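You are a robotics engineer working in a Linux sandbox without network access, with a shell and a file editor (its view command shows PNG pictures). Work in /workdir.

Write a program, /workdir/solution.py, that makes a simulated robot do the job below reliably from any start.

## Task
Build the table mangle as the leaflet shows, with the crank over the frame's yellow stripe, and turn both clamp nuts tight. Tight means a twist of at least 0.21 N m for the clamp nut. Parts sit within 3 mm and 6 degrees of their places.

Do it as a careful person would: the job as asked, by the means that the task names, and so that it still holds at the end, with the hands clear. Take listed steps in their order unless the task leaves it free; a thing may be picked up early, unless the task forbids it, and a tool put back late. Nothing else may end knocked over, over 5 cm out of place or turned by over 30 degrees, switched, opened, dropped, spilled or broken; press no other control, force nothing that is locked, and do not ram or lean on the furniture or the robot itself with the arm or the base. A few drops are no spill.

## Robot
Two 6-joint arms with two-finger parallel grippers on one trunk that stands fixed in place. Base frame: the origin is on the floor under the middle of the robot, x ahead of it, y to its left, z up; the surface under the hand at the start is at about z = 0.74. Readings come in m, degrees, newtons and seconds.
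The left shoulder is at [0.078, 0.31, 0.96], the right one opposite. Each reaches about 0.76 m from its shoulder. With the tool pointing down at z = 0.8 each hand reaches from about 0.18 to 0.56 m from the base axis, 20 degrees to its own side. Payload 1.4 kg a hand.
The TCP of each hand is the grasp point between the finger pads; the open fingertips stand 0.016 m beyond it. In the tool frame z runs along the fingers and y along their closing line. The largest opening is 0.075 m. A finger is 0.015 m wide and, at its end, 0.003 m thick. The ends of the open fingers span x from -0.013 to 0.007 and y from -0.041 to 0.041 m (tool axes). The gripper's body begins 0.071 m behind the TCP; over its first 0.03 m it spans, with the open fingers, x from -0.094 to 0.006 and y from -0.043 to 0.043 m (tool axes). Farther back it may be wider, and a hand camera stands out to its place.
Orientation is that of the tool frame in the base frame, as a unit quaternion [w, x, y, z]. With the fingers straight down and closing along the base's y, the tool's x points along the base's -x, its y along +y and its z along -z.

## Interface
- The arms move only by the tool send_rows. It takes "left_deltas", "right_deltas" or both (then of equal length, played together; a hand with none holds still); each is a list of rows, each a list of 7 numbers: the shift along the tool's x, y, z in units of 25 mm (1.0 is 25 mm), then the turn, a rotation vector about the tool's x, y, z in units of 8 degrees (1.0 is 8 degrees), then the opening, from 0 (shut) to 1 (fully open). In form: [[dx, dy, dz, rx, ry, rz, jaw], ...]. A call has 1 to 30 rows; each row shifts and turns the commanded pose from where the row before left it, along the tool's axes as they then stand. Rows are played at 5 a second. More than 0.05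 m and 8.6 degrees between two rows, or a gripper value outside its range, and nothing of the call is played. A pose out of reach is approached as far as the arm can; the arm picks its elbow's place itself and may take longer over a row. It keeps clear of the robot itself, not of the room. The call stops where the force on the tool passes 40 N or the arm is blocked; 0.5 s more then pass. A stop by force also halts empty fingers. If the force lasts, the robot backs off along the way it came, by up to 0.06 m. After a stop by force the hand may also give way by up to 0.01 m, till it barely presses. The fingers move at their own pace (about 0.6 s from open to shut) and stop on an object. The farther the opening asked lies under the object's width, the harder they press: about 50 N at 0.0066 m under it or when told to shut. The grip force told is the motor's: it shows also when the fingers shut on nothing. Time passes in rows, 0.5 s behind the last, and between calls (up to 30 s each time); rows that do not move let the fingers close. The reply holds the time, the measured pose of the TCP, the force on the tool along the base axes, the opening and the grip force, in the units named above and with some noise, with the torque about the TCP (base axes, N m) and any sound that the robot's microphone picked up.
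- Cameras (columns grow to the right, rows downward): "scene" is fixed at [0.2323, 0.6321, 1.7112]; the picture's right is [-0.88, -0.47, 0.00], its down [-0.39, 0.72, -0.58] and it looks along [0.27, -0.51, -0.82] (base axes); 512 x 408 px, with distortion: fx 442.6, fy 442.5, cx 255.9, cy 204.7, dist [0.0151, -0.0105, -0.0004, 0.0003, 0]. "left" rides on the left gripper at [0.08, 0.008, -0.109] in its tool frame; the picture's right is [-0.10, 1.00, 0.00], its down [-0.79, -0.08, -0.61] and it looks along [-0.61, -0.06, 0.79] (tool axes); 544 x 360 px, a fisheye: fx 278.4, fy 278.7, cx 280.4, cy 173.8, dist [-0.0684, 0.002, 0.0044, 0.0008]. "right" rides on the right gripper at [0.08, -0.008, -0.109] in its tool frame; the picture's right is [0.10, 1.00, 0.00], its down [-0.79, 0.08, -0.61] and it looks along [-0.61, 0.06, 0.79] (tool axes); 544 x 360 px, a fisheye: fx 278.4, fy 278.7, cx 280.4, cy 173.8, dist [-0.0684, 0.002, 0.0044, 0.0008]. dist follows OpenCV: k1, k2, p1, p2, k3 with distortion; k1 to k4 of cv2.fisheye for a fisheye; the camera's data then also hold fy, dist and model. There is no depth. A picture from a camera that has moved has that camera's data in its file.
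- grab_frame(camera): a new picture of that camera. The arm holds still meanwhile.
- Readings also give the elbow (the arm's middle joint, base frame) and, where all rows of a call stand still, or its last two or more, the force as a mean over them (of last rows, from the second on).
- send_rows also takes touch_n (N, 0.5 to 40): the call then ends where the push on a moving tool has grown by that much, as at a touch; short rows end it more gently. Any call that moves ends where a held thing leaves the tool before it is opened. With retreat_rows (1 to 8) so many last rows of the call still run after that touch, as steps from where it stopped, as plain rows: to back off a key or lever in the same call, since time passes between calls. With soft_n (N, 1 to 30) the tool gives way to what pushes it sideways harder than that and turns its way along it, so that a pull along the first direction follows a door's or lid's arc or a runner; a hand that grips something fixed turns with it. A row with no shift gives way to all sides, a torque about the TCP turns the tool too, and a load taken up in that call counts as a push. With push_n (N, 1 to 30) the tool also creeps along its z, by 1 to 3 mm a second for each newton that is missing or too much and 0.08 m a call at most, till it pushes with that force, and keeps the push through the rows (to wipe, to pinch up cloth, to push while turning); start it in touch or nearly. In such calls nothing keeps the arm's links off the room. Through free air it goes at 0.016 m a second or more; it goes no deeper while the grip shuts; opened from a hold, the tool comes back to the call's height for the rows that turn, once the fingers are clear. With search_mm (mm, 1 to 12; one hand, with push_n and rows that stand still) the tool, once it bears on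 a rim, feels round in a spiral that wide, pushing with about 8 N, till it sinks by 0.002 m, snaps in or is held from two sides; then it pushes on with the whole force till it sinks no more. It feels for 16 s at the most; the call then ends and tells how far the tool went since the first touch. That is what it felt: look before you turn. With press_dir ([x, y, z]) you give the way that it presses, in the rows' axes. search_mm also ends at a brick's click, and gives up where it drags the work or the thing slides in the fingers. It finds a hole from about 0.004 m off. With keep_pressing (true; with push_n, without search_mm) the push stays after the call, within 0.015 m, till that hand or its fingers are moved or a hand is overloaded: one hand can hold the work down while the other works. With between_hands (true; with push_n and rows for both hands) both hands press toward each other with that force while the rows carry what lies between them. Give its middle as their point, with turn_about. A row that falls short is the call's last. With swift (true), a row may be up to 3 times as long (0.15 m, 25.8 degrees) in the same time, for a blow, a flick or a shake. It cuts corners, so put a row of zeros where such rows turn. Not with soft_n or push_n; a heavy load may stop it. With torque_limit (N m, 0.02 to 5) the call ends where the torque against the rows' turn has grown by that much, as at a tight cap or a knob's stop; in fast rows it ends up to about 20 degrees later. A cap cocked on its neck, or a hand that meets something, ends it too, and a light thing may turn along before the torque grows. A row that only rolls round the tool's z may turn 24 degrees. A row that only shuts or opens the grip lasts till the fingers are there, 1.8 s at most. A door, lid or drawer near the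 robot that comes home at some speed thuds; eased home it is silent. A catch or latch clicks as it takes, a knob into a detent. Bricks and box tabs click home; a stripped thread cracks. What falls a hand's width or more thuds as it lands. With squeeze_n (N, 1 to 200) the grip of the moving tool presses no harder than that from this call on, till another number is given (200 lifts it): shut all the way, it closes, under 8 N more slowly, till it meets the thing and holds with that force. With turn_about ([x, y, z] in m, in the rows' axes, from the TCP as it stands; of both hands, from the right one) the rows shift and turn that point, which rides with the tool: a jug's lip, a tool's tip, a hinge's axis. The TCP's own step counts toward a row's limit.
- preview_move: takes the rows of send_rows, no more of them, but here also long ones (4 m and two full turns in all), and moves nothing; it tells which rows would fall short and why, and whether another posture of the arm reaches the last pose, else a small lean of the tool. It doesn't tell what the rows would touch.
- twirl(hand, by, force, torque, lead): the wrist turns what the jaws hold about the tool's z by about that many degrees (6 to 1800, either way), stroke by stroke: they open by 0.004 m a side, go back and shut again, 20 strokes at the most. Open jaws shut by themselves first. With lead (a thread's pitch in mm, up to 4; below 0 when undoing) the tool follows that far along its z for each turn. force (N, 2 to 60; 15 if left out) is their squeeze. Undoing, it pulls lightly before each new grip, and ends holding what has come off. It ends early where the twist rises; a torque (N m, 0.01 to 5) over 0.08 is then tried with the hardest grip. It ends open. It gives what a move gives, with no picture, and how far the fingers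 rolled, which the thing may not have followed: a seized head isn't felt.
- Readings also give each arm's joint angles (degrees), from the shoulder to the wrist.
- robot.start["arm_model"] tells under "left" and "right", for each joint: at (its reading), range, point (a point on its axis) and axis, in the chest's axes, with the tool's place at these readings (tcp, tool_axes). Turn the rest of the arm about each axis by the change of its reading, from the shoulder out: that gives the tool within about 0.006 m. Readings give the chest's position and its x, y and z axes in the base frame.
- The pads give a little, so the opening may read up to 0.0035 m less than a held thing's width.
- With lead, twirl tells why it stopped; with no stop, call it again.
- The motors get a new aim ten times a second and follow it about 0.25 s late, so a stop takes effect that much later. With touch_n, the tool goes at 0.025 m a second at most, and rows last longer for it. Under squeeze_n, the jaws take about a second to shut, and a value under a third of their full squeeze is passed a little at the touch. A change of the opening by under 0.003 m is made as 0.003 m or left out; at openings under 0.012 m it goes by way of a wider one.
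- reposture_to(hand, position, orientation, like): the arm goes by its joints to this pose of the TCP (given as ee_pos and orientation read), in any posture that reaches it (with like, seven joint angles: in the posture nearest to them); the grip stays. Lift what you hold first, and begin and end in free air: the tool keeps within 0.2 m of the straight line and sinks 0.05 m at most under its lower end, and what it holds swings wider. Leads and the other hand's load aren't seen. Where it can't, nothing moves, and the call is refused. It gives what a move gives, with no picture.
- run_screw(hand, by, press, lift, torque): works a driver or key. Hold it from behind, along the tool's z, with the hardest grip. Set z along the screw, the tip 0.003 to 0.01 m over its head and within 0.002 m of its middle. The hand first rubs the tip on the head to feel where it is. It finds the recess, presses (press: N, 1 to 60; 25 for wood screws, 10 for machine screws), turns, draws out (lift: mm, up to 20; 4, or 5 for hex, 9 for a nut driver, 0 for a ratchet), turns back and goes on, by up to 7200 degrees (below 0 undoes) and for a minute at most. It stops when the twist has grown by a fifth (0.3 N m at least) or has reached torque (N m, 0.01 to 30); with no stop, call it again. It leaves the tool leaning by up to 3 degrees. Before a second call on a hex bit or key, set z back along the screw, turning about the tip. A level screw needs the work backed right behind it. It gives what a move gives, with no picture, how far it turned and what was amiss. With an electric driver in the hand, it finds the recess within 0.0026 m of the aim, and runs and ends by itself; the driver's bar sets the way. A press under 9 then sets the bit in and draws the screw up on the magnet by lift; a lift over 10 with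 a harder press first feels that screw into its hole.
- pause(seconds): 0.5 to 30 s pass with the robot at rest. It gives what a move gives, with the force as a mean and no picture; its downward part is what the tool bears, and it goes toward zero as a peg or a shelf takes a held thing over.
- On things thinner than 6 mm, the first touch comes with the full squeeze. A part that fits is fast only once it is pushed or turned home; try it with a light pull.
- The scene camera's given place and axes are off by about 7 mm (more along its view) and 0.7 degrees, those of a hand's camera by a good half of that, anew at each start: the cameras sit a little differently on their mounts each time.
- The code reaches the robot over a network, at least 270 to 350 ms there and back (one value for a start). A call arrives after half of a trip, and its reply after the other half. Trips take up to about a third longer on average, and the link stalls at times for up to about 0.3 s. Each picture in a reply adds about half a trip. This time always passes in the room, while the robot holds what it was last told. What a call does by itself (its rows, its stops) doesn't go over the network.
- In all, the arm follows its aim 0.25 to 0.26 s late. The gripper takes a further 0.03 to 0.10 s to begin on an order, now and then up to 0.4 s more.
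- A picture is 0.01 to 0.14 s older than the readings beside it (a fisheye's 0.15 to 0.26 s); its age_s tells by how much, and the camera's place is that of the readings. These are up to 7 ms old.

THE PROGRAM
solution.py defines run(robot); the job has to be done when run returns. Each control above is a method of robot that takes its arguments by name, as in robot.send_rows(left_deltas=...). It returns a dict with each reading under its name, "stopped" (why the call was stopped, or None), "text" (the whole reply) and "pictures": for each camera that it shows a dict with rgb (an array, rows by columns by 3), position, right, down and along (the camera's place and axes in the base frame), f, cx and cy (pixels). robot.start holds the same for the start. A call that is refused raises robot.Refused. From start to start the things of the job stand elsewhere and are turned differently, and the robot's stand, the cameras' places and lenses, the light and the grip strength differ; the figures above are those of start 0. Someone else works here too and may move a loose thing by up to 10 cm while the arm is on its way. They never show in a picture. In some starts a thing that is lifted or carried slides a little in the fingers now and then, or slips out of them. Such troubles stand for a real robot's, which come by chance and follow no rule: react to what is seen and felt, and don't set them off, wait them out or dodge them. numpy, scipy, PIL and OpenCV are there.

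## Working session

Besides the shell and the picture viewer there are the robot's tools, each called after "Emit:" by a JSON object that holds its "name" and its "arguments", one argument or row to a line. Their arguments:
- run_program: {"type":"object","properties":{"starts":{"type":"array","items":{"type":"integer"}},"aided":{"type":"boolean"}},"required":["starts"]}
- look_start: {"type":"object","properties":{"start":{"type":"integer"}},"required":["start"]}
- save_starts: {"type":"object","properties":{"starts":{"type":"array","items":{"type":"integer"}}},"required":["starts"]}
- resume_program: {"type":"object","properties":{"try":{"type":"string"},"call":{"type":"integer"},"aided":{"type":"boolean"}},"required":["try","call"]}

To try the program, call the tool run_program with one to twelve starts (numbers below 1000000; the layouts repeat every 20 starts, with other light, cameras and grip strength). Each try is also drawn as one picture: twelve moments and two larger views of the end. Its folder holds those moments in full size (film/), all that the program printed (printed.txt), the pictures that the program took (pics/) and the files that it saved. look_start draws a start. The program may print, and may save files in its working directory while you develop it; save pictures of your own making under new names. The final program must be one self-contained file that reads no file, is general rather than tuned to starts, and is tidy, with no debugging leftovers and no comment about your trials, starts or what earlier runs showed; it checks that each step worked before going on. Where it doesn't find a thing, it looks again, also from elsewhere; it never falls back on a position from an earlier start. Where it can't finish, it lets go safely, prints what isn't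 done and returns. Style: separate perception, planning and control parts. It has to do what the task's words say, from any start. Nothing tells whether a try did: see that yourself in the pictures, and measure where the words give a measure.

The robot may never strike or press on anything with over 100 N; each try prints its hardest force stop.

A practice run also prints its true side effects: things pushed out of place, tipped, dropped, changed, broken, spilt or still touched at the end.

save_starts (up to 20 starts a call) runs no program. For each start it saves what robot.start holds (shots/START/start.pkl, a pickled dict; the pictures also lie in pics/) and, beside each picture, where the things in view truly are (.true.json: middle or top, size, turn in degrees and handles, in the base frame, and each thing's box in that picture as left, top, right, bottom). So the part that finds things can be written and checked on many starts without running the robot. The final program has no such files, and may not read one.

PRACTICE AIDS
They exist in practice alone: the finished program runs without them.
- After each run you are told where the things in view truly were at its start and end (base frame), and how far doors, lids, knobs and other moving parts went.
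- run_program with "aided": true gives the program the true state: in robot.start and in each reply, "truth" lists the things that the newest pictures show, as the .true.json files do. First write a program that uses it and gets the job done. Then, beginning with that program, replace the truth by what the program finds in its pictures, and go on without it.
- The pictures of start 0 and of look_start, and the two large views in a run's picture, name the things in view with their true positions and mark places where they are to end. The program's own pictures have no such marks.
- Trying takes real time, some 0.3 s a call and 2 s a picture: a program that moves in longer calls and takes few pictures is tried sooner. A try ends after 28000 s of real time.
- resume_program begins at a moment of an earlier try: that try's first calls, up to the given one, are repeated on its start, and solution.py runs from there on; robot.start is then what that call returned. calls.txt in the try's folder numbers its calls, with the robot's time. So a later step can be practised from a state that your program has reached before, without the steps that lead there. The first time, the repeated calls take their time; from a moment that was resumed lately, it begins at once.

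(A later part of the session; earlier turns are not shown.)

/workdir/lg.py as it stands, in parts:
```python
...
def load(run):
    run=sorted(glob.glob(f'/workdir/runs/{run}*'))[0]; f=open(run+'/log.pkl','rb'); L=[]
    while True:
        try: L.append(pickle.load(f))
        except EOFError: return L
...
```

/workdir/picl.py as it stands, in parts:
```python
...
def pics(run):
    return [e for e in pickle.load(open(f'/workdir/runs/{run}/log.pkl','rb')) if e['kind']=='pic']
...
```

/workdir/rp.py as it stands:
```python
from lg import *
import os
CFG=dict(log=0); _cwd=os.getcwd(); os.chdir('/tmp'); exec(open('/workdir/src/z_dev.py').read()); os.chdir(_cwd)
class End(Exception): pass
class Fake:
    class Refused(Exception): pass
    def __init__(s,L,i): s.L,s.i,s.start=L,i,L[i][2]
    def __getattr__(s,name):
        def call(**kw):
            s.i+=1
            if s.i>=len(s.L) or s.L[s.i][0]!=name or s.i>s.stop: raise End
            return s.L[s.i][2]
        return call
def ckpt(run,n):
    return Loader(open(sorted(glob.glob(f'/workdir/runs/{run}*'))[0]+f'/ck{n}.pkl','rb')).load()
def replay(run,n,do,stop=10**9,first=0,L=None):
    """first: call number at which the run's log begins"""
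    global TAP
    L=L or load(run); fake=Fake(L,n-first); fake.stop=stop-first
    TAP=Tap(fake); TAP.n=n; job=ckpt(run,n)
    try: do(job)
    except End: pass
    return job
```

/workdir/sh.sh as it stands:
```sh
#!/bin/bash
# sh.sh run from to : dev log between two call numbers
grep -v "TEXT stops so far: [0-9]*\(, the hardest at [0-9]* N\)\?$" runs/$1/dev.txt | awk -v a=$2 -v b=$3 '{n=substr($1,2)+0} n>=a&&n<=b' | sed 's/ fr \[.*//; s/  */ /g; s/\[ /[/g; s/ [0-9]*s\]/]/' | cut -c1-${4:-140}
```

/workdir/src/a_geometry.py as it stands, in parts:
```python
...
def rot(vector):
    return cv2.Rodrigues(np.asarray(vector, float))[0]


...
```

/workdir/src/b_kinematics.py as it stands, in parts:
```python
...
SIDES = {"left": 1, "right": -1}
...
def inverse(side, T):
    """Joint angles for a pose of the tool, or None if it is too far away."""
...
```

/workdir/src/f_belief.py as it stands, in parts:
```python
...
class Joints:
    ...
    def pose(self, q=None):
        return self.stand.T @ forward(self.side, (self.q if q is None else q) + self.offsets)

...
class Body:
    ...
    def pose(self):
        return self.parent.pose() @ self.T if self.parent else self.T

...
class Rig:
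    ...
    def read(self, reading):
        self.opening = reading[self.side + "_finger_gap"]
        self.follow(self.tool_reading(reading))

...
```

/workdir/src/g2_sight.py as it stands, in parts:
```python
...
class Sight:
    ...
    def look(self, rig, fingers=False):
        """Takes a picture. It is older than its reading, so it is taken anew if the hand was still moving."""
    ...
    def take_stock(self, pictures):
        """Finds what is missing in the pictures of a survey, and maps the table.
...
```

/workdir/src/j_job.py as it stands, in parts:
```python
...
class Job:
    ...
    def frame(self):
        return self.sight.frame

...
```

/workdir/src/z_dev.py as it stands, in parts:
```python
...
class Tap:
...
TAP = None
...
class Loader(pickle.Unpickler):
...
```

```bash
cd /workdir && cat src/h_planning.py
```

```text
# ======================================================================================
# Planning: free room and paths
# ======================================================================================

def separation(a, A, b, B, most):
    """A lower bound of the distance between two shapes at their poses, up to `most`."""
    T = inv(B) @ A
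    middle = apply(T, a.middle)
    if np.linalg.norm(middle - np.clip(middle, b.low, b.high)) > a.radius + most:
        return most
    return min(b.distance(apply(T, a.probes), most), a.distance(apply(inv(T), b.probes), most))


def hand_bodies(side, H, opening):
    return [(shape, H) for shape in hand_shape(side, round(opening / MM))]


def link_bodies(rig, q):
    chain = rig.joints.stand.T @ links(rig.side, q + rig.joints.offsets)
    return list(zip((UPPER_ARM_SHAPE, FOREARM_SHAPE, WRIST_SHAPE), chain[1:]))


def off_trunk(rig, q, opening, most):
    """How far the hand keeps from the trunk as the robot reckons it, which is by the readings."""
    return min(separation(*body, TRUNK_SHAPE, np.eye(4), most)
               for body in hand_bodies(rig.side, forward(rig.side, q), opening))


class Room:
    """What is in the way: shapes at their poses, the table, and tall things of unknown shape.

    taken: places that have turned out to be no good for setting something down."""

    def __init__(self, ground, obstacles, taken=()):
        self.ground, self.obstacles, self.taken = ground, list(obstacles), list(taken)

    def plus(self, obstacles):
        return Room(self.ground, self.obstacles + list(obstacles), self.taken)

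    def clearance(self, movers, most, need=-1.0):
        """The least distance from the movers to anything; the search ends below `need`."""
        for shape, T in movers:
            points = apply(T, shape.corners)
            most = min(most, points[:, 2].min() - TABLE + 3 * MM, self.ground.from_tall(points))
            if shape is not FOREARM_SHAPE:
                most = separation(shape, T, TRUNK_SHAPE, np.eye(4), most)
            for other, place in self.obstacles:
                if most < need:
                    return most
                most = separation(shape, T, other, place, max(most, 0)) if most > 0 else min(
                    most, separation(shape, T, other, place, 0))
        return most

    def round_arm(self, rig, q, opening, most, need=-1.0, load=None):
        """The clearance of an arm at these joint angles. load: a shape and its pose in the hand."""
        H = rig.tool_at(q)
        movers = hand_bodies(rig.side, H, opening) + link_bodies(rig, q)[1:] + ([(load[0], H @ load[1])] if load else [])
        return min(self.clearance(movers, most, need), off_trunk(rig, q, opening, most + 6 * MM) - 6 * MM)


FREE = 0.02
Path = collections.namedtuple("Path", "out across into spare")


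def straight_out(rig, q, clearance, least):
    """The roomiest straight line from q into free air: its joint angles and their clearances."""
    H, best = rig.tool_at(q), (math.inf, None, None)
    behind, inward = unit((H[:3, 0] - H[:3, 2]) * [1, 1, 0]), unit((arm_base(rig.side) - H[:3, 3]) * [1, 1, 0])
    for direction in (UP, -H[:3, 2], behind, behind + UP, 0.3 * inward + UP, inward + UP, UP - 0.3 * inward,
                      0.4 * UP + H[:3, 1], 0.4 * UP - H[:3, 1]):
        qs, spares = [q], [clearance(q, FREE + 2 * MM, -1)]
        while len(qs) < 26 and spares[-1] >= least:
            qs.append(rig.joints_for(shift(*0.008 * len(qs) * unit(direction)) @ H))
            cost = np.sum(1 / (np.maximum(spares, 0) + 3 * MM) ** 2)
            if joint_room(qs[-1]) < 2 or cost > best[0]:
                break
            spares.append(clearance(qs[-1], FREE + 2 * MM, least))
            if spares[-1] > FREE + MM:
                best = (cost, qs, spares)
                break
    return best[1:]


def winding_out(rig, q, clearance, least):
    """The same for a way that takes each step toward more room."""
    random, qs, spares = np.random.default_rng(0), [q], [clearance(q, FREE + 2 * MM, -1)]
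    for _ in range(40):
        H, steps = rig.tool_at(qs[-1]), []
        for direction in unit(random.normal(size=(16, 3)) + 0.7 * UP):
            step = rig.joints_for(shift(*0.006 * direction) @ H @ pose(rot(0.015 * random.normal(size=3))))
            spare = clearance(step, FREE + 2 * MM, least) if joint_room(step) > 2 else -1
            if spare >= least:
                steps.append((spare + MM * direction[2] + 0.1 * MM * min(joint_room(step), 15), step, spare))
        if steps:
            _, step, spare = max(steps, key=lambda way: way[0])
            qs.append(step)
            spares.append(spare)
            if spare > FREE + MM:
                return qs, spares
    return None, None


def way_out(rig, q, clearance):
    """Joint angles that lead from q into free air, and the least clearance on the way."""
    at_first = clearance(q, FREE + 2 * MM, -1)
    if at_first > FREE + MM:
        return [q], FREE
    for search in (straight_out, winding_out):
        qs, spares = search(rig, q, clearance, min(at_first - MM, 4 * MM))
        if qs:
            return qs, min(spares)
    return None, None


def way_across(rig, start, goal, clearance):
    """Joint angles that join two poses in free air, by way of raised poses where need be."""
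    def length(a, b):
        return np.linalg.norm((a - b) * [8, 8, 8, 4, 4, 3]) * MM

    def passable(a, b):
        shares = np.linspace(0, 1, int(length(a, b) / 0.015) + 3)[1:-1]
        return all(clearance(a + share * (b - a), FREE, FREE - 2 * MM) >= FREE - 2 * MM
                   for share in shares[np.argsort(np.arange(len(shares)) % 5, kind="stable")])

    random, nodes, known = np.random.default_rng(0), [start, goal], {}
    for batch in (0, 16, 30, 60, 100):
        for _ in range(batch):
            share = np.clip(random.uniform(-0.3, 1.3), 0, 1)
            T = forward(rig.side, start + share * (goal - start) + random.normal(size=6) * [5, 0, 0, 0, 4, 8] * batch / 30)
            inward = unit((arm_base(rig.side) - T[:3, 3]) * [1, 1, 0])
            lean = rot(np.cross(UP, inward) * random.uniform(0, 0.4) * random.integers(2))
            place = T[:3, 3] + inward * random.uniform(-0.02, 0.12) + UP * random.uniform(0, 1.08 - min(T[2, 3], 1.04))
            q = inverse(rig.side, pose(lean @ T[:3, :3], place))
            if joint_room(q) > 4 and clearance(q, 1.3 * FREE, 1.2 * FREE) >= 1.2 * FREE:
                nodes.append(q)
        cost = np.array([[length(a, b) ** 1.1 + 0.03 if known.get((i, j), True) else 0
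                          for j, b in enumerate(nodes)] for i, a in enumerate(nodes)])
        for _ in range(6 * len(nodes)):
            before = dijkstra(cost, indices=0, return_predecessors=True)[1]
            if before[1] < 0:
                break
            way = [1]
            while way[0] != 0:
                way.insert(0, before[way[0]])
            for i, j in zip(way, way[1:]):
                if (i, j) not in known:
                    known[i, j] = known[j, i] = passable(nodes[i], nodes[j])
                if not known[i, j]:
                    cost[i, j] = cost[j, i] = 0
                    break
            else:
                return [nodes[i] for i in way]
    return None


def plan_path(rig, room, goal, opening, load=None):
    """A way from where the arm is to the goal, or None."""
    def clearance(q, most, need):
        return room.round_arm(rig, q, opening, most, need, load)

    (out, _), (into, spare) = way_out(rig, rig.joints.q, clearance), way_out(rig, goal, clearance)
    across = out and into and way_across(rig, out[-1], into[-1], clearance)
    return across and Path(out[1:], across, into[-2::-1], spare)


def vantages(rig, shape, T, room):
    """Poses of the tool from which its camera sees much of a shape, the best first."""
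    middle, points = apply(T, shape.middle), apply(T, shape.probes[::len(shape.probes) // 150 + 1])
    x, y, _ = middle - arm_base(rig.side)
    views = []
    for turn, tilt, distance in itertools.product((0, 35, -35, 70, -70), (-15, 5, 25, 45), (0.2, 0.27, 0.35, 0.45)):
        R = tool_axes(math.degrees(math.atan2(y, x)) + turn, tilt)
        eye = middle - distance * R @ ry(-18) @ UP
        H = pose(R, eye - R @ rig.mount[:3, 3])
        q = rig.joints_for(H)
        if joint_room(q) > 8 and room.round_arm(rig, q, rig.opening, 0.04, 0.04) >= 0.04:
            nearness = cast([(other, shift(*-eye) @ place) for other, place in room.obstacles], unit(points - eye))[0]
            seen = np.mean(nearness * (np.linalg.norm(points - eye, axis=1) - 2 * MM) < 1)
            views.append((seen - abs(distance - 1.8 * shape.radius) - abs(turn) / 2000 - abs(tilt - 5) / 500, H))
    return [H for _, H in sorted(views, key=lambda view: -view[0])]


def stroke(rig, centre, tilt, room):
    """The longest clockwise turn of the tool round a nut, as a list of yaws."""
    def possible(yaw):
        qs = [rig.joints_for(hold_at(centre + rise * UP, tilt, yaw)) for rise in (0.01, 0, 0.03)]
        return min(map(joint_room, qs)) > 7 and room.round_arm(rig, qs[0], NUT.width + PLAY_TO_TAKE, 0.01, 0.008) >= 0.008

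    runs = itertools.groupby(np.arange(225, -225, -7.5), possible)
    return max((list(run) for reached, run in runs if reached), key=len, default=[])


# ======================================================================================
# Planning: which hand takes a part how, and where it is set down on the way
# ======================================================================================

PLAY_TO_TAKE, PLAY_TO_LEAVE = 16 * MM, 5 * MM
HOVER = 45 * MM
PAN_EDGE, PAN_LEAN = 24.3 * MM, 27
Transfer = collections.namedtuple("Transfer", "cost rig hold take leave site")


def upright(kind, T):
    """The pose of a thing with a roller's turn about its axis left out."""
    if kind.spin != 0:
        return T
    across = unit(np.cross(UP, T[:3, 0]))
    return pose(np.c_[T[:3, 0], across, np.cross(T[:3, 0], across)], T[:3, 3])


@functools.cache
def variants(kind):
    """Turns that leave a part the same, each with a cost."""
    flips = range(0, 360, 15) if kind.spin == 2 else (0, 180) if kind.reversible else (0,)
    leans = (0, 12, -12, 25, -25) if kind.spin == 0 else (0,)
    return [(abs(lean) / 15, pose(rz(flip) @ rx(lean))) for flip in flips for lean in leans]


def seated(kind, T, seat):
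    """The pose at the seat that is nearest to T among those that are as good as the seat itself."""
    if kind.spin is None:
        ways = [seat @ turn for _, turn in variants(kind)]
        return min(ways, key=lambda way: gap(way, T)[1])
    have, want = T[:3, kind.spin], seat[:3, kind.spin]
    if kind.reversible and have @ want < 0:
        want = -want
    swing = np.cross(have, want)
    return pose(rot(unit(swing) * math.atan2(np.linalg.norm(swing), have @ want)) @ T[:3, :3], seat[:3, 3])


def hold_at(point, tilt, yaw=0.0):
    """The tool's pose with its fingertips at the height of the point and their pads over it."""
    pads = (5.5 * math.cos(math.radians(tilt)) + 7 * math.sin(math.radians(tilt))) * MM
    return pose(tool_axes(yaw, tilt), point + pads * UP) @ shift(MM, 0, -10 * MM)


@functools.cache
def holds(kind):
    """The tool's poses on a part, each with a cost. One far from the middle is a last resort."""
    return [(0.4 * rank + 10 * (slide > 40), pose(rz(flip)) @ hold_at(np.array([slide * MM, 0, kind.tip + depth * MM]), tilt))
            for rank, (tilt, slide, depth) in enumerate(kind.styles)
            for flip in ((0,) if kind.reversible else (0, 180))]


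def strain(rig, poses):
    """A cost that grows as the poses come near the limits of the arm."""
    spare = math.inf
    for H in poses:
        spare = min(spare, joint_room(rig.joints_for(H)))
        if spare < 7:
            return math.inf
    return (22 / spare) ** 2


class Site:
    """A pose of a part at which a hand comes down on it, or with it, from a height.

    needs: the clearances of fingers and camera; tried: the arms and holds that have gone wrong before."""

    def __init__(self, kind, T, room, rise=HOVER, play=PLAY_TO_TAKE, needs=(3 * MM, 1.5 * MM), tried=()):
        self.kind, self.T, self.room = kind, T, room
        self.rise, self.play, self.needs = rise, play, needs
        self.tried, self.known = tried, {}

    def best(self, rig, hold):
        """The cost and the tool's pose of the best way for this arm with that hold."""
        if (rig, hold) not in self.known:
            cost, H = self.search(rig, holds(self.kind)[hold][1])
            self.known[rig, hold] = cost + 2 * self.tried.count((rig, hold)), H
        return self.known[rig, hold]

    def search(self, rig, hold):
        best, ways = (math.inf, None), []
        if np.linalg.norm(self.T[:3, 3] - arm_base(rig.side)) > 0.8:
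            return best
        for cost, turn in variants(self.kind):
            H = upright(self.kind, self.T) @ turn @ hold
            cost += strain(rig, [shift(z=self.rise) @ H, H])
            if cost < math.inf:
                ways.append((cost + (rig.joints_for(H)[5] / 120) ** 2, H))
        for cost, H in sorted(ways, key=lambda way: way[0]):
            if cost < best[0]:
                best = min(best, (cost + self.tightness(rig, H), H), key=lambda way: way[0])
        return best

    def tightness(self, rig, H):
        """A cost that grows as the hand, its camera or the arm come near something."""
        q, opening = rig.joints_for(H), self.kind.width + self.play
        spare = off_trunk(rig, q, opening, 14 * MM) - 4 * MM
        if spare < 0:
            return math.inf
        cost = 6 * (1 - spare / (10 * MM)) ** 2
        hands, cameras = zip(*(hand_bodies(rig.side, shift(z=height) @ H, opening)
                               for height in np.linspace(0, self.rise, int(self.rise / 0.025) + 2)))
        for movers, need in zip((hands, cameras, link_bodies(rig, q)[1:]), (*self.needs, 6 * MM)):
            spare = self.room.clearance(movers, need + 6 * MM, need) - need
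            if spare < 0:
                return math.inf
            cost += 3 * (1 - spare / (6 * MM)) ** 2
        return cost

    def rigs(self, rigs):
        return [rig for rig in rigs if any(self.best(rig, k)[1] is not None for k in range(len(holds(self.kind))))]


def seat_site(kind, frame, seat, room, tried=()):
    """The pan goes in near edge first, which keeps the camera beside the posts."""
    T, rise = frame @ seat, kind.entry - seat[2, 3] + 8 * MM
    if kind is PAN:
        near = -np.sign(frame[0, 1])
        T = T @ shift(y=near * PAN_EDGE) @ pose(rx(-near * PAN_LEAN)) @ shift(y=-near * PAN_EDGE)
    need = {BOARD: -5.5 * MM, PAN: -3 * MM}.get(kind, -1.5 * MM)
    return Site(kind, T, room, rise, PLAY_TO_LEAVE, (need, 4 * MM), tried)


def direct(rigs, source, target):
    """The best single transfer between two sites, or None."""
    best = None
    for (k, (cost, _)), rig in itertools.product(enumerate(holds(source.kind)), rigs):
        first, second = sorted((source, target), key=lambda site: -len(site.known))
        if cost + first.best(rig, k)[0] < (best.cost if best else math.inf):
            cost += first.best(rig, k)[0] + second.best(rig, k)[0]
            if cost < (best.cost if best else math.inf):
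                best = Transfer(cost, rig, k, source.best(rig, k)[1], target.best(rig, k)[1], target)
    return best


def free_spots(kind, room, keep_off=()):
    """Poses in which a part could lie on the table, clear of everything."""
    spare = room.ground.spare(room.obstacles + room.taken + list(keep_off))
    places = np.mgrid[0.2:0.66:0.025, -0.65:0.66:0.025].reshape(2, -1).T
    yaws = (0,) if kind.spin == 2 else range(0, 180 if kind.reversible else 360, 45 if kind.small else 15)
    outline = kind.shape.probes[::max(1, len(kind.shape.probes) // 120)]
    spots = []
    for yaw in yaws:
        for roll in ((78, -78) if kind is CRANK_ROLLER else (0,)):
            points = places[:, None] + (outline @ (rz(yaw) @ rx(roll)).T)[:, :2]
            free = room.ground.lookup(spare, points).min(1) > (0.022 if kind.small else 0.018)
            spots += [pose(rz(yaw), (*place, TABLE + kind.level)) for place in places[free] if roll >= 0]
    return spots


def tipped_up(lie, T):
    """A fallen part's pose at T, tipped so far that it settles one step nearer to upright."""
    fallen_by = math.degrees(math.acos(lie.within[2, 2]))
    T = T @ pose(ry(-73 if fallen_by < 100 else 90 - fallen_by), lie.shape.middle) @ shift(*-lie.shape.middle)
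    return shift(z=TABLE - apply(T, lie.shape.corners)[:, 2].min()) @ T


def settled(kind, T):
    """The lie and the pose in which a part comes to rest that is let go on the table at T."""
    proper = T @ kind.within
    lie = max(kind.proper.lies, key=lambda lie: (proper @ inv(lie.within))[2, 2])
    T = proper @ inv(lie.within)
    return lie, seated(lie, T, pose(rz(heading(T)), (*T[:2, 3], TABLE + lie.level)))


def ranked(spots, givers, takers, near):
    """Spots in the order in which both sets of arms are likely to reach them with ease."""
    def stretch(T, rigs):
        return min(abs(np.linalg.norm((T[:3, 3] - arm_base(rig.side))[:2]) - 0.34) for rig in rigs)

    random = np.random.default_rng(0)
    return sorted(spots, key=lambda T: stretch(T, givers) ** 2 + stretch(T, takers) ** 2
                  + 0.01 * np.linalg.norm(T[:3, 3] - near) + 0.002 * random.random())


def way_down(rig, kind, hold, room, near):
    """A transfer that leaves a part, held like this, on the table; or None."""
    ways = []
    for T in ranked(free_spots(kind, room), [rig], [rig], near)[:300]:
        site = Site(kind, T, room, play=PLAY_TO_LEAVE, needs=(-2 * MM, 0.0))
        cost, H = site.best(rig, hold)
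        ways += [] if H is None else [Transfer(cost, rig, hold, None, H, site)]
        if len(ways) >= 5:
            break
    return min(ways, key=lambda way: way.cost, default=None)


def by_way_of(rigs, source, targets, room, spots, patience=150):
    """The best two transfers by way of one of the spots, or None."""
    givers, takers = source.rigs(rigs), [rig for target in targets for rig in target.rigs(rigs)]
    ways = []
    if givers and takers:
        for T in ranked(spots, givers, takers, source.T[:3, 3])[:patience]:
            spot = Site(source.kind, T, room)
            first = direct(givers, source, spot)
            ways += [[first, last] for last in (first and direct(takers, spot, t) for t in targets) if last]
            if len(ways) >= 8:
                break
    return min(ways, key=lambda way: way[0].cost + way[1].cost, default=None)


def plan_route(rigs, source, targets, later=None, keep_off=()):
    """Transfers that bring a part to one of the targets, or None.

    With `later`, the room as it will be by then, the last one starts from a spot off `keep_off`."""
    kind, room = source.kind, source.room
    ways = [] if later else [[way] for way in (direct(rigs, source, target) for target in targets) if way]
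    best = min(ways, key=lambda way: way[0].cost, default=None)
    if best and best[0].cost < 12:
        return best
    later = later or room
    spots = free_spots(kind, later, keep_off)
    way = by_way_of(rigs, source, targets, later, spots)
    if way and (not best or way[0].cost + way[1].cost + 5 < best[0].cost):
        return way
    if best or not source.rigs(rigs):
        return best
    takers = [rig for target in targets for rig in target.rigs(rigs)]
    for T in ranked(free_spots(kind, room), source.rigs(rigs), takers or rigs, source.T[:3, 3])[:40]:
        first = direct(rigs, source, Site(kind, T, room))
        way = first and by_way_of(rigs, first.site, targets, later, spots, patience=25)
        if way:
            return [first, *way]
    return None


# ======================================================================================
# Planning: sliding the frame to where both arms reach all of it
# ======================================================================================

Pull = collections.namedtuple("Pull", "grips poses")
FRAME_RIM = FRAME.shape.probes[FRAME.shape.probes[:, 2] < 6 * MM][::3]
CRANK_ROOM = Shape([box((133, 185), (-60, 60), (15, 140), "bulk")], spacing=8)
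WING_PLAY = 42 * MM


def slide(start, end):
    distance, angle = gap(start, end)
    return [blend(start, end, share) for share in np.linspace(0, 1, int(distance / 0.02 + angle / 6) + 2)]


def awkwardness(F):
    """How hard the seats are to reach with the frame there; under 4 all are easy."""
    x, y = F[:2, 3]
    return ((x - 0.41) / 0.022) ** 2 + (y / 0.04) ** 2 + (wrap(heading(F) - 90, 180) / 9) ** 2


def effort(start, end):
    distance, angle = gap(start, end)
    return 1 + 8 * distance + angle / 40


def hauling_cost(rig, G, poses, room):
    """The strain on an arm that keeps the grip G on the frame through the poses."""
    cost = strain(rig, [shift(z=HOVER) @ F @ G for F in (poses[0], poses[-1])] + [F @ G for F in poses])
    if cost < math.inf:
        beyond = shift(*0.025 * unit((poses[-1] @ G - poses[0] @ G)[:3, 3])) @ poses[-1]
        qs = [rig.joints_for(F @ G) for F in (beyond, *poses[::2])]
        if all(q is not None and room.round_arm(rig, q, WING_PLAY, 0.011, 0.01) >= 0.01 for q in qs):
            return cost
    return math.inf


def wing_grip(rig, end, side, poses, room):
    """The best grip on a wing that this arm can keep through the poses, or None."""
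    ways = []
    for tilt, y, z in ((45, 58, 62), (35, 62, 64), (55, 58, 62)):
        G = hold_at(np.array([end * 110, side * y, z]) * MM, tilt, -90 * side)
        ways.append((hauling_cost(rig, G, poses, room) + abs(tilt - 45) / 20, G))
    cost, G = min(ways, key=lambda way: way[0])
    return G if cost < math.inf else None


def two_handed(rigs, poses, room):
    """A pull with a hand on each of the near wings, or None."""
    left_end, near = np.sign(poses[-1][1, 0]), -np.sign(poses[-1][0, 1])
    grips = {rig: wing_grip(rig, SIDES[rig.side] * left_end, near, poses, room) for rig in rigs}
    return None if any(G is None for G in grips.values()) else Pull(grips, poses)


def pivots(rigs, start, room, fits):
    """The pulls by which one hand on a wing turns the frame about its far foot."""
    for rig, (end, side), angle in itertools.product(rigs, QUARTERS, (45, -45, 28, -28, 14, -14)):
        foot = shift(*-0.145 * unit(np.array([110 * end, 70 * side])))
        poses = [start @ foot @ pose(rz(a)) @ inv(foot) for a in np.linspace(0, angle, 8)]
        G = wing_grip(rig, end, side, poses, room) if fits(poses) else None
        if G is not None:
            yield Pull({rig: G}, poses)


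def plan_pulls(rigs, F, room):
    """Pulls that bring the frame to the best free place: some by one hand, and a last one by both."""
    spare = room.ground.spare(room.obstacles)
    clear = Ground.distances(~Ground.footprint(room.obstacles))

    def fits(poses):
        spares = [Ground.lookup(spare, apply(T, FRAME_RIM)).min() for T in poses]
        return min(spares[1:]) >= min(spares[0], 0.012)

    def drawback(T):
        crowded = max(0, 0.03 - Ground.lookup(clear, apply(T, np.vstack([FRAME_RIM, CRANK_ROOM.probes]))).min())
        return awkwardness(T) + (crowded / 0.018) ** 2

    def prospects(start):
        return sorted(((cost + effort(start, T), T) for cost, T in goals), key=lambda goal: goal[0])

    goals = [pose(rz(square + turn), (x, y, TABLE)) for square in (90, -90) for turn in (0, 7, -7, 14, -14)
             for x in np.arange(0.425, 0.6, 0.01) for y in np.arange(-0.15, 0.151, 0.015)]
    goals = sorted(((drawback(T), T) for T in goals if Ground.lookup(spare, apply(T, FRAME_RIM)).min() >= 0.012),
                   key=lambda goal: goal[0])[:300]
    least, plan, beam = drawback(F), [], [(0, F, [])]
    for _ in range(6 if goals else 0):
        branches = []
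        for spent, start, pulls in beam:
            open_goals = (goal for goal in prospects(start) if spent + goal[0] < least and fits(slide(start, goal[1])))
            for cost, goal in itertools.islice(open_goals, 6):
                pull = spent + cost < least and two_handed(rigs, slide(start, goal), room)
                if pull:
                    least, plan = spent + cost, pulls + [pull]
            if spent + prospects(start)[0][0] < least - 2:
                for pull in pivots(rigs, start, room, fits):
                    end = pull.poses[-1]
                    branches.append((spent + effort(start, end), end, pulls + [pull]))
        for spent, end, pulls in branches:
            if spent + drawback(end) < least:
                least, plan = spent + drawback(end), pulls
        beam = []
        for branch in sorted(branches, key=lambda branch: 0.5 * branch[0] + prospects(branch[1])[0][0]):
            if len(beam) < 10 and all(effort(branch[1], other[1]) > 1.25 for other in beam):
                beam.append(branch)
    return plan
```

```bash
cd /workdir && cat src/b_kinematics.py | sed -n 1,80p; python - <<'E'
exec(open('rp.py').read())
L=load('047_start74')
print(L[0][2]['arm_model']['left'])
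for i,(n,kw,r) in enumerate(L[:21]):
    if n!='grab_frame': print(i,n,[(k,len(v)) for k,v in kw.items() if 'deltas' in k],r['left_joint angles'],r['left_ee_pos'])
E
```

```text
# ======================================================================================
# Kinematics of the arms (joint angles in degrees)
# ======================================================================================

SIDES = {"left": 1, "right": -1}
TABLE = 0.74
DOWN = np.diag([-1.0, 1.0, -1.0])
JOINT_AXES = np.array([[0, 0, 1], [0, 1, 0], [0, 1, 0], [0, 1, 0], [1, 0, 0], [0, 0, 1]], float)
JOINT_POINTS = np.array([[0, 0, 0], [0.02, 0, 0], [0.02, 0, 0.264], [0.265, 0, 0.324],
                         [0.265, 0, 0.25], [0.265, 0, 0.2147]])
JOINT_REST = np.array([0, 0, 90, 90, 0, 0.0])
JOINT_LOW = np.array([-120, -88, 0, -88, -88, -118.0])
JOINT_HIGH = np.array([120, 118, 175, 88, 88, 118.0])
TOOL_AT_REST = pose(DOWN, (0.221, 0, 0.0837))
WRIST_IN_TOOL = np.array([-0.044, 0, -0.1663])
UPPER_ARM, FOREARM, FOREARM_BEND = 0.264, math.hypot(0.245, 0.06), math.atan2(0.06, 0.245)


def arm_base(side):
    return np.array([0.06, 0.3 * SIDES[side], 0.96])


def tool_axes(yaw, tilt=0.0, roll=0.0):
    """Fingers down with the camera behind them, then tilted forward and turned."""
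    return rz(yaw) @ ry(-tilt) @ rx(roll) @ DOWN


def links(side, q):
    """How each of the six links is displaced from the posture of rest."""
    T, chain = pose(None, arm_base(side)), []
    for axis, point, angle in zip(JOINT_AXES, JOINT_POINTS, np.radians(q - JOINT_REST)):
        R = rot(axis * angle)
        T = T @ pose(R, point - R @ point)
        chain.append(T)
    return np.array(chain)


def forward(side, q):
    return links(side, q)[-1] @ TOOL_AT_REST


def joint_twists(side, q, about=(0, 0, 0)):
    """Columns: the velocity of a point and the turn that each joint gives, per radian."""
    chain = links(side, q)
    axes = np.einsum("jab,jb->ja", chain[:, :3, :3], JOINT_AXES)
    points = np.einsum("jab,jb->ja", chain[:, :3, :3], JOINT_POINTS) + chain[:, :3, 3]
    return np.c_[np.cross(axes, np.asarray(about) - points), axes].T


def inverse(side, T):
    """Joint angles for a pose of the tool, or None if it is too far away."""
    x, y, z = T[:3, 3] + T[:3, :3] @ WRIST_IN_TOOL - arm_base(side)
    swing = math.degrees(math.atan2(y, x))
    R = rz(-swing) @ T[:3, :3]
    sway = math.degrees(math.asin(min(1.0, max(-1.0, R[1, 2]))))
    pitch = math.atan2(-R[0, 2], -R[2, 2])
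    rest = (ry(math.degrees(pitch)) @ rx(sway)).T @ R @ DOWN
    out, up = math.hypot(x, y) - 0.02 + 0.074 * math.sin(pitch), z + 0.074 * math.cos(pitch)
    cosine = (out ** 2 + up ** 2 - UPPER_ARM ** 2 - FOREARM ** 2) / (2 * UPPER_ARM * FOREARM)
    if abs(cosine) > 1:
        return None
    bend = math.acos(cosine)
    shoulder = math.atan2(out, up) - math.atan2(FOREARM * math.sin(bend), UPPER_ARM + FOREARM * cosine)
    elbow = bend + FOREARM_BEND
    return np.array([swing, *np.degrees([shoulder, elbow, math.pi + pitch - shoulder - elbow]),
                     sway, heading(rest)])


def joint_room(q):
    """Degrees left to the nearest end of a joint's range, or millimetres to the end of the reach."""
    if q is None:
        return -math.inf
    slack = (UPPER_ARM + FOREARM) / MM * (1 - math.cos((math.radians(q[2]) - FOREARM_BEND) / 2))
    return min(np.min(q - JOINT_LOW), np.min(JOINT_HIGH - q), slack)


{'at': [46.19, 21.27, 0.0, 78.06, 80.21, 90.31, 45.92], 'range': [[-148.0, 173.0], [-88.0, 118.0], [0.0, 0.0], [2.0, 175.0], [-88.0, 88.0], [2.0, 178.0], [-118.0, 118.0]], 'point': [[0.06, 0.3, -0.0409], [0.0738, 0.2856, 0.0], [0.0738, 0.2856, 0.0], [0.1401, 0.2164, 0.246], [0.3142, 0.035, 0.2655], [0.342, 0.0061, 0.1919], [0.315, 0.0345, 0.1562]], 'axis': [[0.0, 0.0, -1.0], [0.7216, 0.6923, 0.0], [0.0, 0.0, 0.0], [0.7216, 0.6923, 0.0], [0.7216, 0.6923, 0.0], [0.6923, -0.7216, 0.0082], [-0.0095, 0.0022, 1.0]], 'slides': [False, False, False, False, False, False, False], 'tcp': [0.2722, 0.0344, 0.0248], 'tool_axes': [[-0.9999, 0.0046, -0.0095], [0.0046, 1.0, -0.0022], [0.0095, -0.0022, -1.0]]}
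0 start [] [46.2, 21.3, 0.0, 78.1, 80.2, 90.3, 45.9] [0.2722, 0.0345, 0.985]
1 send_rows [('right_deltas', 9)] [46.2, 21.3, 0.0, 78.1, 80.2, 90.3, 45.9] [0.2723, 0.0346, 0.985]
2 send_rows [('left_deltas', 9)] [17.5, 2.0, 0.0, 98.3, 84.5, 91.3, -17.5] [0.2741, 0.2502, 1.0035]
4 send_rows [('left_deltas', 7)] [32.3, 27.2, 0.0, 65.6, 82.5, 90.6, 22.3] [0.3625, 0.0909, 0.9997]
6 send_rows [('left_deltas', 15)] [35.1, 15.6, 0.0, 87.3, 84.3, 97.1, -48.7] [0.324, 0.1798, 0.9889]
8 send_rows [('left_deltas', 8)] [3.7, 30.4, 0.0, 64.4, 81.4, 83.0, -65.9] [0.4613, 0.2936, 0.9822]
10 send_rows [('left_deltas', 22)] [-16.5, 9.7, 0.0, 92.2, 84.2, 88.7, 27.8] [0.3088, 0.3485, 0.994]
12 send_rows [('left_deltas', 10)] [-16.0, 5.8, 0.0, 96.7, 84.6, 92.5, -7.9] [0.2734, 0.3751, 0.9957]
13 send_rows [('left_deltas', 9)] [18.0, 1.4, 0.0, 98.3, 85.0, 90.4, -17.4] [0.27, 0.2467, 1.0057]
15 send_rows [('left_deltas', 7)] [19.0, 1.5, 0.0, 98.2, 84.9, 90.0, -16.1] [0.2692, 0.2411, 1.0057]
16 send_rows [('left_deltas', 2)] [17.7, 1.7, 0.0, 98.0, 85.0, 91.0, -16.9] [0.2726, 0.2484, 1.0061]
18 send_rows [('left_deltas', 7)] [25.6, 15.5, 0.0, 81.0, 83.7, 90.1, 4.3] [0.3257, 0.1694, 1.0063]
19 send_rows [('left_deltas', 5)] [22.3, 10.2, 0.0, 88.1, 84.3, 90.3, -4.7] [0.3052, 0.2044, 1.0057]
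20 send_rows [('left_deltas', 3)] [18.5, 3.6, 0.0, 96.1, 84.9, 91.4, -14.3] [0.2795, 0.2425, 1.0054]
```

```bash
cd /workdir && grep -h "out of reach" runs/04*/dev.txt | grep TEXT | grep -v "^.1[2589] \|^.2[056] " | cut -c1-220 | head; grep -l "out of reach" runs/0[34]*/dev.txt; python - <<'E'
exec(open('rp.py').read())
L=load('047_start74')
job=None
for i in (10,12,13,15): print(i,[l for l in L[i][2]['text'].split('\n') if not l.startswith(('left_','right_','time','chest','truth'))])
# commanded pose by integrating rows
def integ(T,rows):
    out=[]
    for r in rows:
        T=T@pose(rot(np.radians(np.array(r[3:6])*8)),np.array(r[:3])*.025); out.append(inverse('left',T))
    return T,out
w,*xyz=L[0][2]['left_orientation']; T=pose(Rotation.from_quat([*xyz,w]).as_matrix(),L[0][2]['left_ee_pos'])
for i,(n,kw,r) in enumerate(L[:16]):
    if 'left_deltas' in kw:
        T,o=integ(T,kw['left_deltas']); print(i,np.array([q[3] for q in o]),r['left_joint angles'][4])
for run in ('047_start90','047_start72','047_start73'):
    Q=np.array([r[s+'_joint angles'] for n,kw,r in load(run) if n=='send_rows' for s in SIDES]); print(Q.min(0),Q.max(0))
E
```

```text
runs/032_start4/dev.txt
runs/034_start15/dev.txt
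runs/035_start15/dev.txt
runs/035_start21/dev.txt
runs/040_start68/dev.txt
runs/047_start74/dev.txt
10 ["left joints allow a turn about the tool's z of: [150.0, -90.0]"]
12 ['left hand out of reach, approached as far as the arm can: row 9 (row 9: joint 4 at its end (1 is at the shoulder); short by 0.005 m and 4.0 degrees)', "left joints allow a turn about the tool's z of: [40.0, -60.0]"]
13 ["left joints allow a turn about the tool's z of: [0.0, -50.0]"]
15 ['left hand out of reach, approached as far as the arm can: row 1 (row 1: joint 4 at its end (1 is at the shoulder); short by 0.01 m and 1.0 degrees)', "left joints allow a turn about the tool's z of: [40.0, -70.0]"]
2 [80.5 80.9 81.4 82.  82.6 83.3 83.8 84.3 84.7] 84.5
4 [84.9 85.2 85.7 86.2 86.7 87.  87.3] 82.5
6 [87.  87.  87.1 87.2 87.3 87.5 87.6 87.8 87.9 88.  88.2 88.3 88.4 88.4 88.5] 84.3
8 [88.6 88.  87.3 86.5 85.8 85.2 84.8 84.6] 81.4
10 [85.3 85.3 85.3 85.3 85.3 85.3 85.3 85.3 85.3 85.4 85.4 85.4 85.4 85.4 85.4 85.4 85.4 85.4 85.4 85.4 85.4 85.4] 84.2
12 [86.3 86.5 86.8 87.1 87.5 87.9 88.2 88.5 88.7 88.9] 84.6
13 [88.9 89.  89.1 89.2 89.4 89.5 89.7 89.8 89.9] 85.0
15 [90.3 90.1 89.8 89.4 88.9 88.6 88.3] 84.9
[-34.1  -0.8   0.   27.9 -13.9  50.5 -89.4] [ 60.7  65.6   0.  141.9  86.7 119.   89.7]
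[-44.5  -0.5   0.   33.7 -14.1  47.9 -84.4] [ 62.4  61.5   0.  144.   87.2 123.5  86.1]
[-34.   -0.6   0.   31.7 -11.   55.6 -83.5] [ 59.2  70.5   0.  143.8  87.2 122.4  88.3]
```

```bash
cd /workdir && cat > q1.py <<'E'
exec(open('rp.py').read())
import sys
L=load(sys.argv[1]); side=sys.argv[2]
def integ(T,rows):
    for r in rows: T=T@pose(rot(np.radians(np.array(r[3:6])*8)),np.array(r[:3])*.025)
    return T
def P(r):
    w,*xyz=r[side+'_orientation']; return pose(Rotation.from_quat([*xyz,w]).as_matrix(),r[side+'_ee_pos'])
T=P(L[0][2]); t=0
for i,(n,kw,r) in enumerate(L[:int(sys.argv[3])]):
    if side+'_deltas' in kw:
        T=integ(T,kw[side+'_deltas']); q=inverse(side,T); print(i,len(kw[side+'_deltas']),'dt %.1f'%(r['time']-t),q,inverse(side,P(r))-q, r[side+'_wrist_torque'])
    t=r.get('time',t)
E
python q1.py 047_start74 left 14; python q1.py 047_start90 left 14;  python q1.py 047_start72 left 14
```

```text
2 9 dt 2.6 [-17.2   1.6  98.5  84.7   1.5 -17.8] [-0.3  0.4 -0.2 -0.2 -0.3  0.3] [0.0, 0.0, 0.0]
4 7 dt 2.9 [-32.4  28.   64.7  87.3   0.   22.4] [ 0.1 -0.8  0.9 -4.8  0.5 -0.1] [-0.07, -0.1, -0.02]
6 15 dt 4.3 [-35.2  15.1  86.9  88.5   7.4 -49.4] [ 0.1  0.5  0.3 -4.2 -0.3  0.7] [-0.08, -0.09, 0.0]
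8 8 dt 3.0 [ -3.5  31.1  63.9  84.6  -7.2 -66.3] [-0.2 -0.6  0.5 -3.1  0.3  0.5] [0.01, -0.12, 0.0]
10 22 dt 6.1 [16.8  9.4 92.4 85.4 -1.  28. ] [-0.3  0.3 -0.1 -1.2 -0.3 -0.2] [-0.03, -0.07, 0.01]
12 10 dt 3.2 [ 15.6   4.9  97.2  88.9   3.4 -14.9] [ 0.4  0.9 -0.5 -4.2 -1.   6.9] [0.02, -0.08, 0.0]
13 9 dt 2.6 [-19.2  -3.  101.3  89.9  -0.3 -23.4] [ 1.2  4.5 -3.  -4.8  0.7  6. ] [0.02, -0.1, 0.01]
2 8 dt 2.5 [-17.1   1.4  98.8  84.6   1.5 -17.8] [-0.1  0.4 -0.2 -0.6 -0.3  0.4] [0.01, 0.02, 0.03]
4 7 dt 3.0 [-32.4  27.8  65.1  87.   -0.   22.4] [ 0.4 -0.8  0.8 -0.5  0.3 -0.6] [0.0, -0.03, -0.03]
6 15 dt 4.5 [-35.   15.3  87.7  83.5   7.6 -49.5] [ 0.3  0.9 -0.6  0.5 -0.4  0.5] [-0.01, 0.05, 0.02]
8 7 dt 2.9 [ -3.8  31.   64.7  80.1  -9.2 -65.8] [-0.1 -0.6  0.5  0.4  0.3  0.2] [0.01, 0.04, 0.03]
10 23 dt 6.1 [16.   9.  95.  80.4 -2.5 29. ] [-0.1  0.9 -0.7  0.2 -0.4 -0.7] [-0.01, 0.02, -0.04]
12 10 dt 3.5 [ 14.8   4.5  98.2  86.9   2.5 -14.5] [ 0.2  0.6 -0.5 -0.4 -0.4  0.5] [0.01, 0.02, 0.01]
2 8 dt 2.6 [-16.9   1.6  98.5  84.6   1.6 -18.1] [-0.2  0.5 -0.1 -0.5 -0.3  0.6] [-0.06, 0.0, 0.02]
4 7 dt 3.0 [-32.2  27.8  65.1  87.1  -0.   22.2] [ 0.4 -1.1  1.1 -0.6  0.4 -0.2] [-0.05, 0.01, 0.01]
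6 15 dt 4.4 [-34.9  15.9  87.   83.5   7.7 -49.6] [ 0.3  0.9 -0.8  0.7 -0.5  0.5] [-0.03, 0.04, 0.03]
8 7 dt 3.1 [ -3.8  31.5  63.9  80.4  -9.2 -65.8] [ 0.  -1.   1.1  0.2  0.4  0.1] [0.01, 0.02, -0.02]
10 23 dt 6.1 [16.2  9.2 94.9 80.2 -2.5 28.7] [-0.2  0.7 -0.3  0.2 -0.3 -0.2] [-0.04, 0.01, 0.01]
12 10 dt 3.5 [ 15.    4.9  98.   86.7   2.5 -14.8] [ 0.3  0.3 -0.3 -0.5 -0.6 -0. ] [0.01, 0.02, 0.02]
```

```bash
cd /workdir && cat > q2.py <<'E'
exec(open('rp.py').read())
def say(*a): pass
L=load('047_start74'); fake=Fake(L,0); fake.stop=1e9; TAP=Tap(fake); job=Job(TAP); pics=[]
for i in range(1,13):
    nme,kw,r=L[i]
    if nme=='send_rows':
        for arm in job.arms: arm.read(r)
        print(i,r['left_ft_force'])
    else: fake.i=i-1; pics.append(job.sight.look(job.arms[0],fingers=True))
job.sight.take_stock(pics); print(job.frame.lost, job.arms[0].joints.offsets)
O=[]
for d in sorted(glob.glob('runs/04[0-7]_start*')):
    c=sorted(glob.glob(d+'/ck*.pkl'),key=lambda f:int(f.split('ck')[-1][:-4]))
    if c:
        try: j=Loader(open(c[-1],'rb')).load(); O+=[a.joints.offsets for a in j.arms]
        except Exception as e: pass
O=np.array(O); print(len(O),O.mean(0),O.std(0),O.min(0),O.max(0)); print(np.sort(O[:,3]))
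E
python q2.py
```

```text
1 [-0.7, 1.4, -0.1]
2 [1.1, -1.3, 1.1]
4 [-1.9, 1.6, -2.3]
6 [0.6, -0.1, 0.1]
8 [-2.1, 0.9, -1.4]
10 [-1.1, 0.7, -0.2]
12 [1.1, 0.3, 0.5]
False [ 0.5 -0.1 -1.6  8.1  1.6  1.6]
64 [ 0.1  0.8 -0.1 -0.5 -0.4  0.1] [0.5 0.4 0.3 2.3 1.6 1.7] [-0.7 -0.6 -1.1 -4.3 -3.1 -4. ] [1.4 1.7 0.5 3.9 3.4 4.4]
[-4.3 -4.3 -4.3 -4.1 -4.  -4.  -3.9 -3.8 -3.8 -3.6 -3.4 -3.3 -2.8 -2.8 -2.8 -2.5 -2.5 -2.2 -2.1 -2.  -2.  -1.5 -1.4 -1.3 -1.2 -1.2 -1.1 -1.1 -1.1 -0.4 -0.3 -0.2 -0.2 -0.1 -0.   0.4  0.4  0.4  0.5
  0.5  0.8  0.9  1.   1.1  1.1  1.1  1.2  1.3  1.3  1.4  1.6  1.7  1.7  1.9  1.9  2.   2.1  2.7  2.9  2.9  2.9  3.   3.   3.9]
```

```bash
cd /workdir && ./sh.sh 047_start78 296 412 150 | grep -v "jaws\|align\| rub \|rest\|home\|spot . frame\|turn_to" | head -50; ls runs/047_start78/film
```

```text
[296] spot l rubber spring True sc 0.61 n 42 su 0.5 err [-0. 0.3 1.2]
[296] offset [1.4 0.7] ends [-0.4 -1.3 0.7] [-0.4 -1.3 0.7]
[296] spot l rubber spring True sc 0.61 n 42 su 0.5 err [-0. 0.3 1.2]
[296] DONE rubber spring (array([-111. , -0.9, 158. ]), -20, 0)
[296] ===== fit_part rubber spring
[296] offset [136.9 -150.1] ends [104.1 88.9 -150.1] [104.1 88.9 -150.1]
[296] take rubber spring right (30, 0, 0) cost 0.8
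[300] spot r rubber spring True sc 0.65 n 71 su 1.5 err [1.3 -0.8 0.5]
[304] spot r rubber spring True sc 0.65 n 59 su 1.0 err [1.1 -1.1 0. ]
[304] insert right right (30, 0, 0) cost 0.8
[305] STOPPED stopped in row 5 (right hand): the held thing left the tool; the commanded pose is now the measured one
[305] TEXT stopped in row 5 (right hand): the held thing left the tool; the commanded pose is now the measured one
[305] SETBACK the right arm was stopped: stopped in row 5 (right hand): the held thing left the tool; the commanded pose is now the measured one
[307] survey
[325] close_ups rubber spring
[329] stock rubbe 1.43/0.66? 3,0
[329] close_ups rubber spring
[333] stock rubbe 1.50/0.15,0.15? 4,0
[333] ===== fit_part rubber spring
[333] offset [137.4 -149.9] ends [106.1 87.4 -149.9] [106.1 87.4 -149.9]
[333] take rubber spring right (15, 0, 0) cost 1.3
[335] spot r rubber spring True sc 0.56 n 71 su 2.7 err [3.2 -1.1 0.5]
[339] spot r rubber spring True sc 0.58 n 59 su 0.6 err [2.1 -1. 0.1]
[339] insert right right (15, 0, 0) cost 1.3
[342] spot r rubber spring True sc 0.59 n 61 su 0.4 err [3.1 1.3 -2. ]
[344] spot r rubber spring True sc 0.55 n 61 su 0.6 err [3.6 1. -1.3]
[348] spot r rubber spring True sc 0.40 n 44 su 0.8 / sc 0.62 n 54 su 0.9 mo [-1.6 -0.4 2.4 -0.8 -3.5 -0. ] err [1.1 0.8 0.9]
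[348] offset [0.8 0.6] ends [-0.3 -0.7 0.6] [-0.3 -0.7 0.6]
[348] let_go right frame
[352] spot r rubber spring True sc 0.67 n 65 su 0.7 err [1. 0.8 2. ]
[352] offset [0.9 1.7] ends [-0.5 -0.8 1.7] [-0.5 -0.8 1.7]
[352] spot r rubber spring True sc 0.67 n 65 su 0.7 err [1. 0.8 2. ]
[352] DONE rubber spring (array([-111. , -0.9, 158. ]), -20, 0) (array([109. , -1.1, 158. ]), -26, 0)
[352] ===== fit_part feed board
[352] offset [526.2 -67.8] ends [477. 222.2 -67.8] [300.2 6.5 -67.8]
[352] take feed board right (20, 0, -4) cost 3.1
[355] spot r feed board True sc 0.71 n 220 su 2.9 err [0.3 -1.3 0.5]
[359] spot r feed board True sc 0.66 n 207 su 0.5 err [1. -1.6 -0.2]
[359] insert right right (20, 0, -4) cost 3.1
[363] spot r feed board True sc 0.77 n 210 su 0.5 err [1.4 1.4 -0.4]
[366] spot r feed board True sc 0.78 n 211 su 0.5 err [1.1 0.9 0.1]
[371] spot r feed board True sc 0.78 n 193 su 0.6 err [1.4 0. -0.8]
[371] offset [1.3 -0.1] ends [1.3 -0.1 -0.1] [1.3 -0.2 -0.4]
[371] let_go right frame
[375] spot r feed board True sc 0.79 n 207 su 1.7 err [1.1 -0.2 1.4]
[375] offset [1.7 1.1] ends [1.6 -0.4 1.1] [1.6 -0.6 0.7]
[375] spot r feed board True sc 0.79 n 207 su 1.7 err [1.1 -0.2 1.4]
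[375] DONE feed board (array([-0., -57., 86.]), 0, 0)
[375] ===== fit_part feed board
[375] offset [564.4 -67.5] ends [550.8 123.2 -68.4] [374.7 -92.4 -67.5]
00_0s.png
01_40s.png
02_118s.png
03_170s.png
04_250s.png
05_359s.png
06_509s.png
07_708s.png
08_971s.png
09_1137s.png
10_1333s.png
11_1502s.png
```

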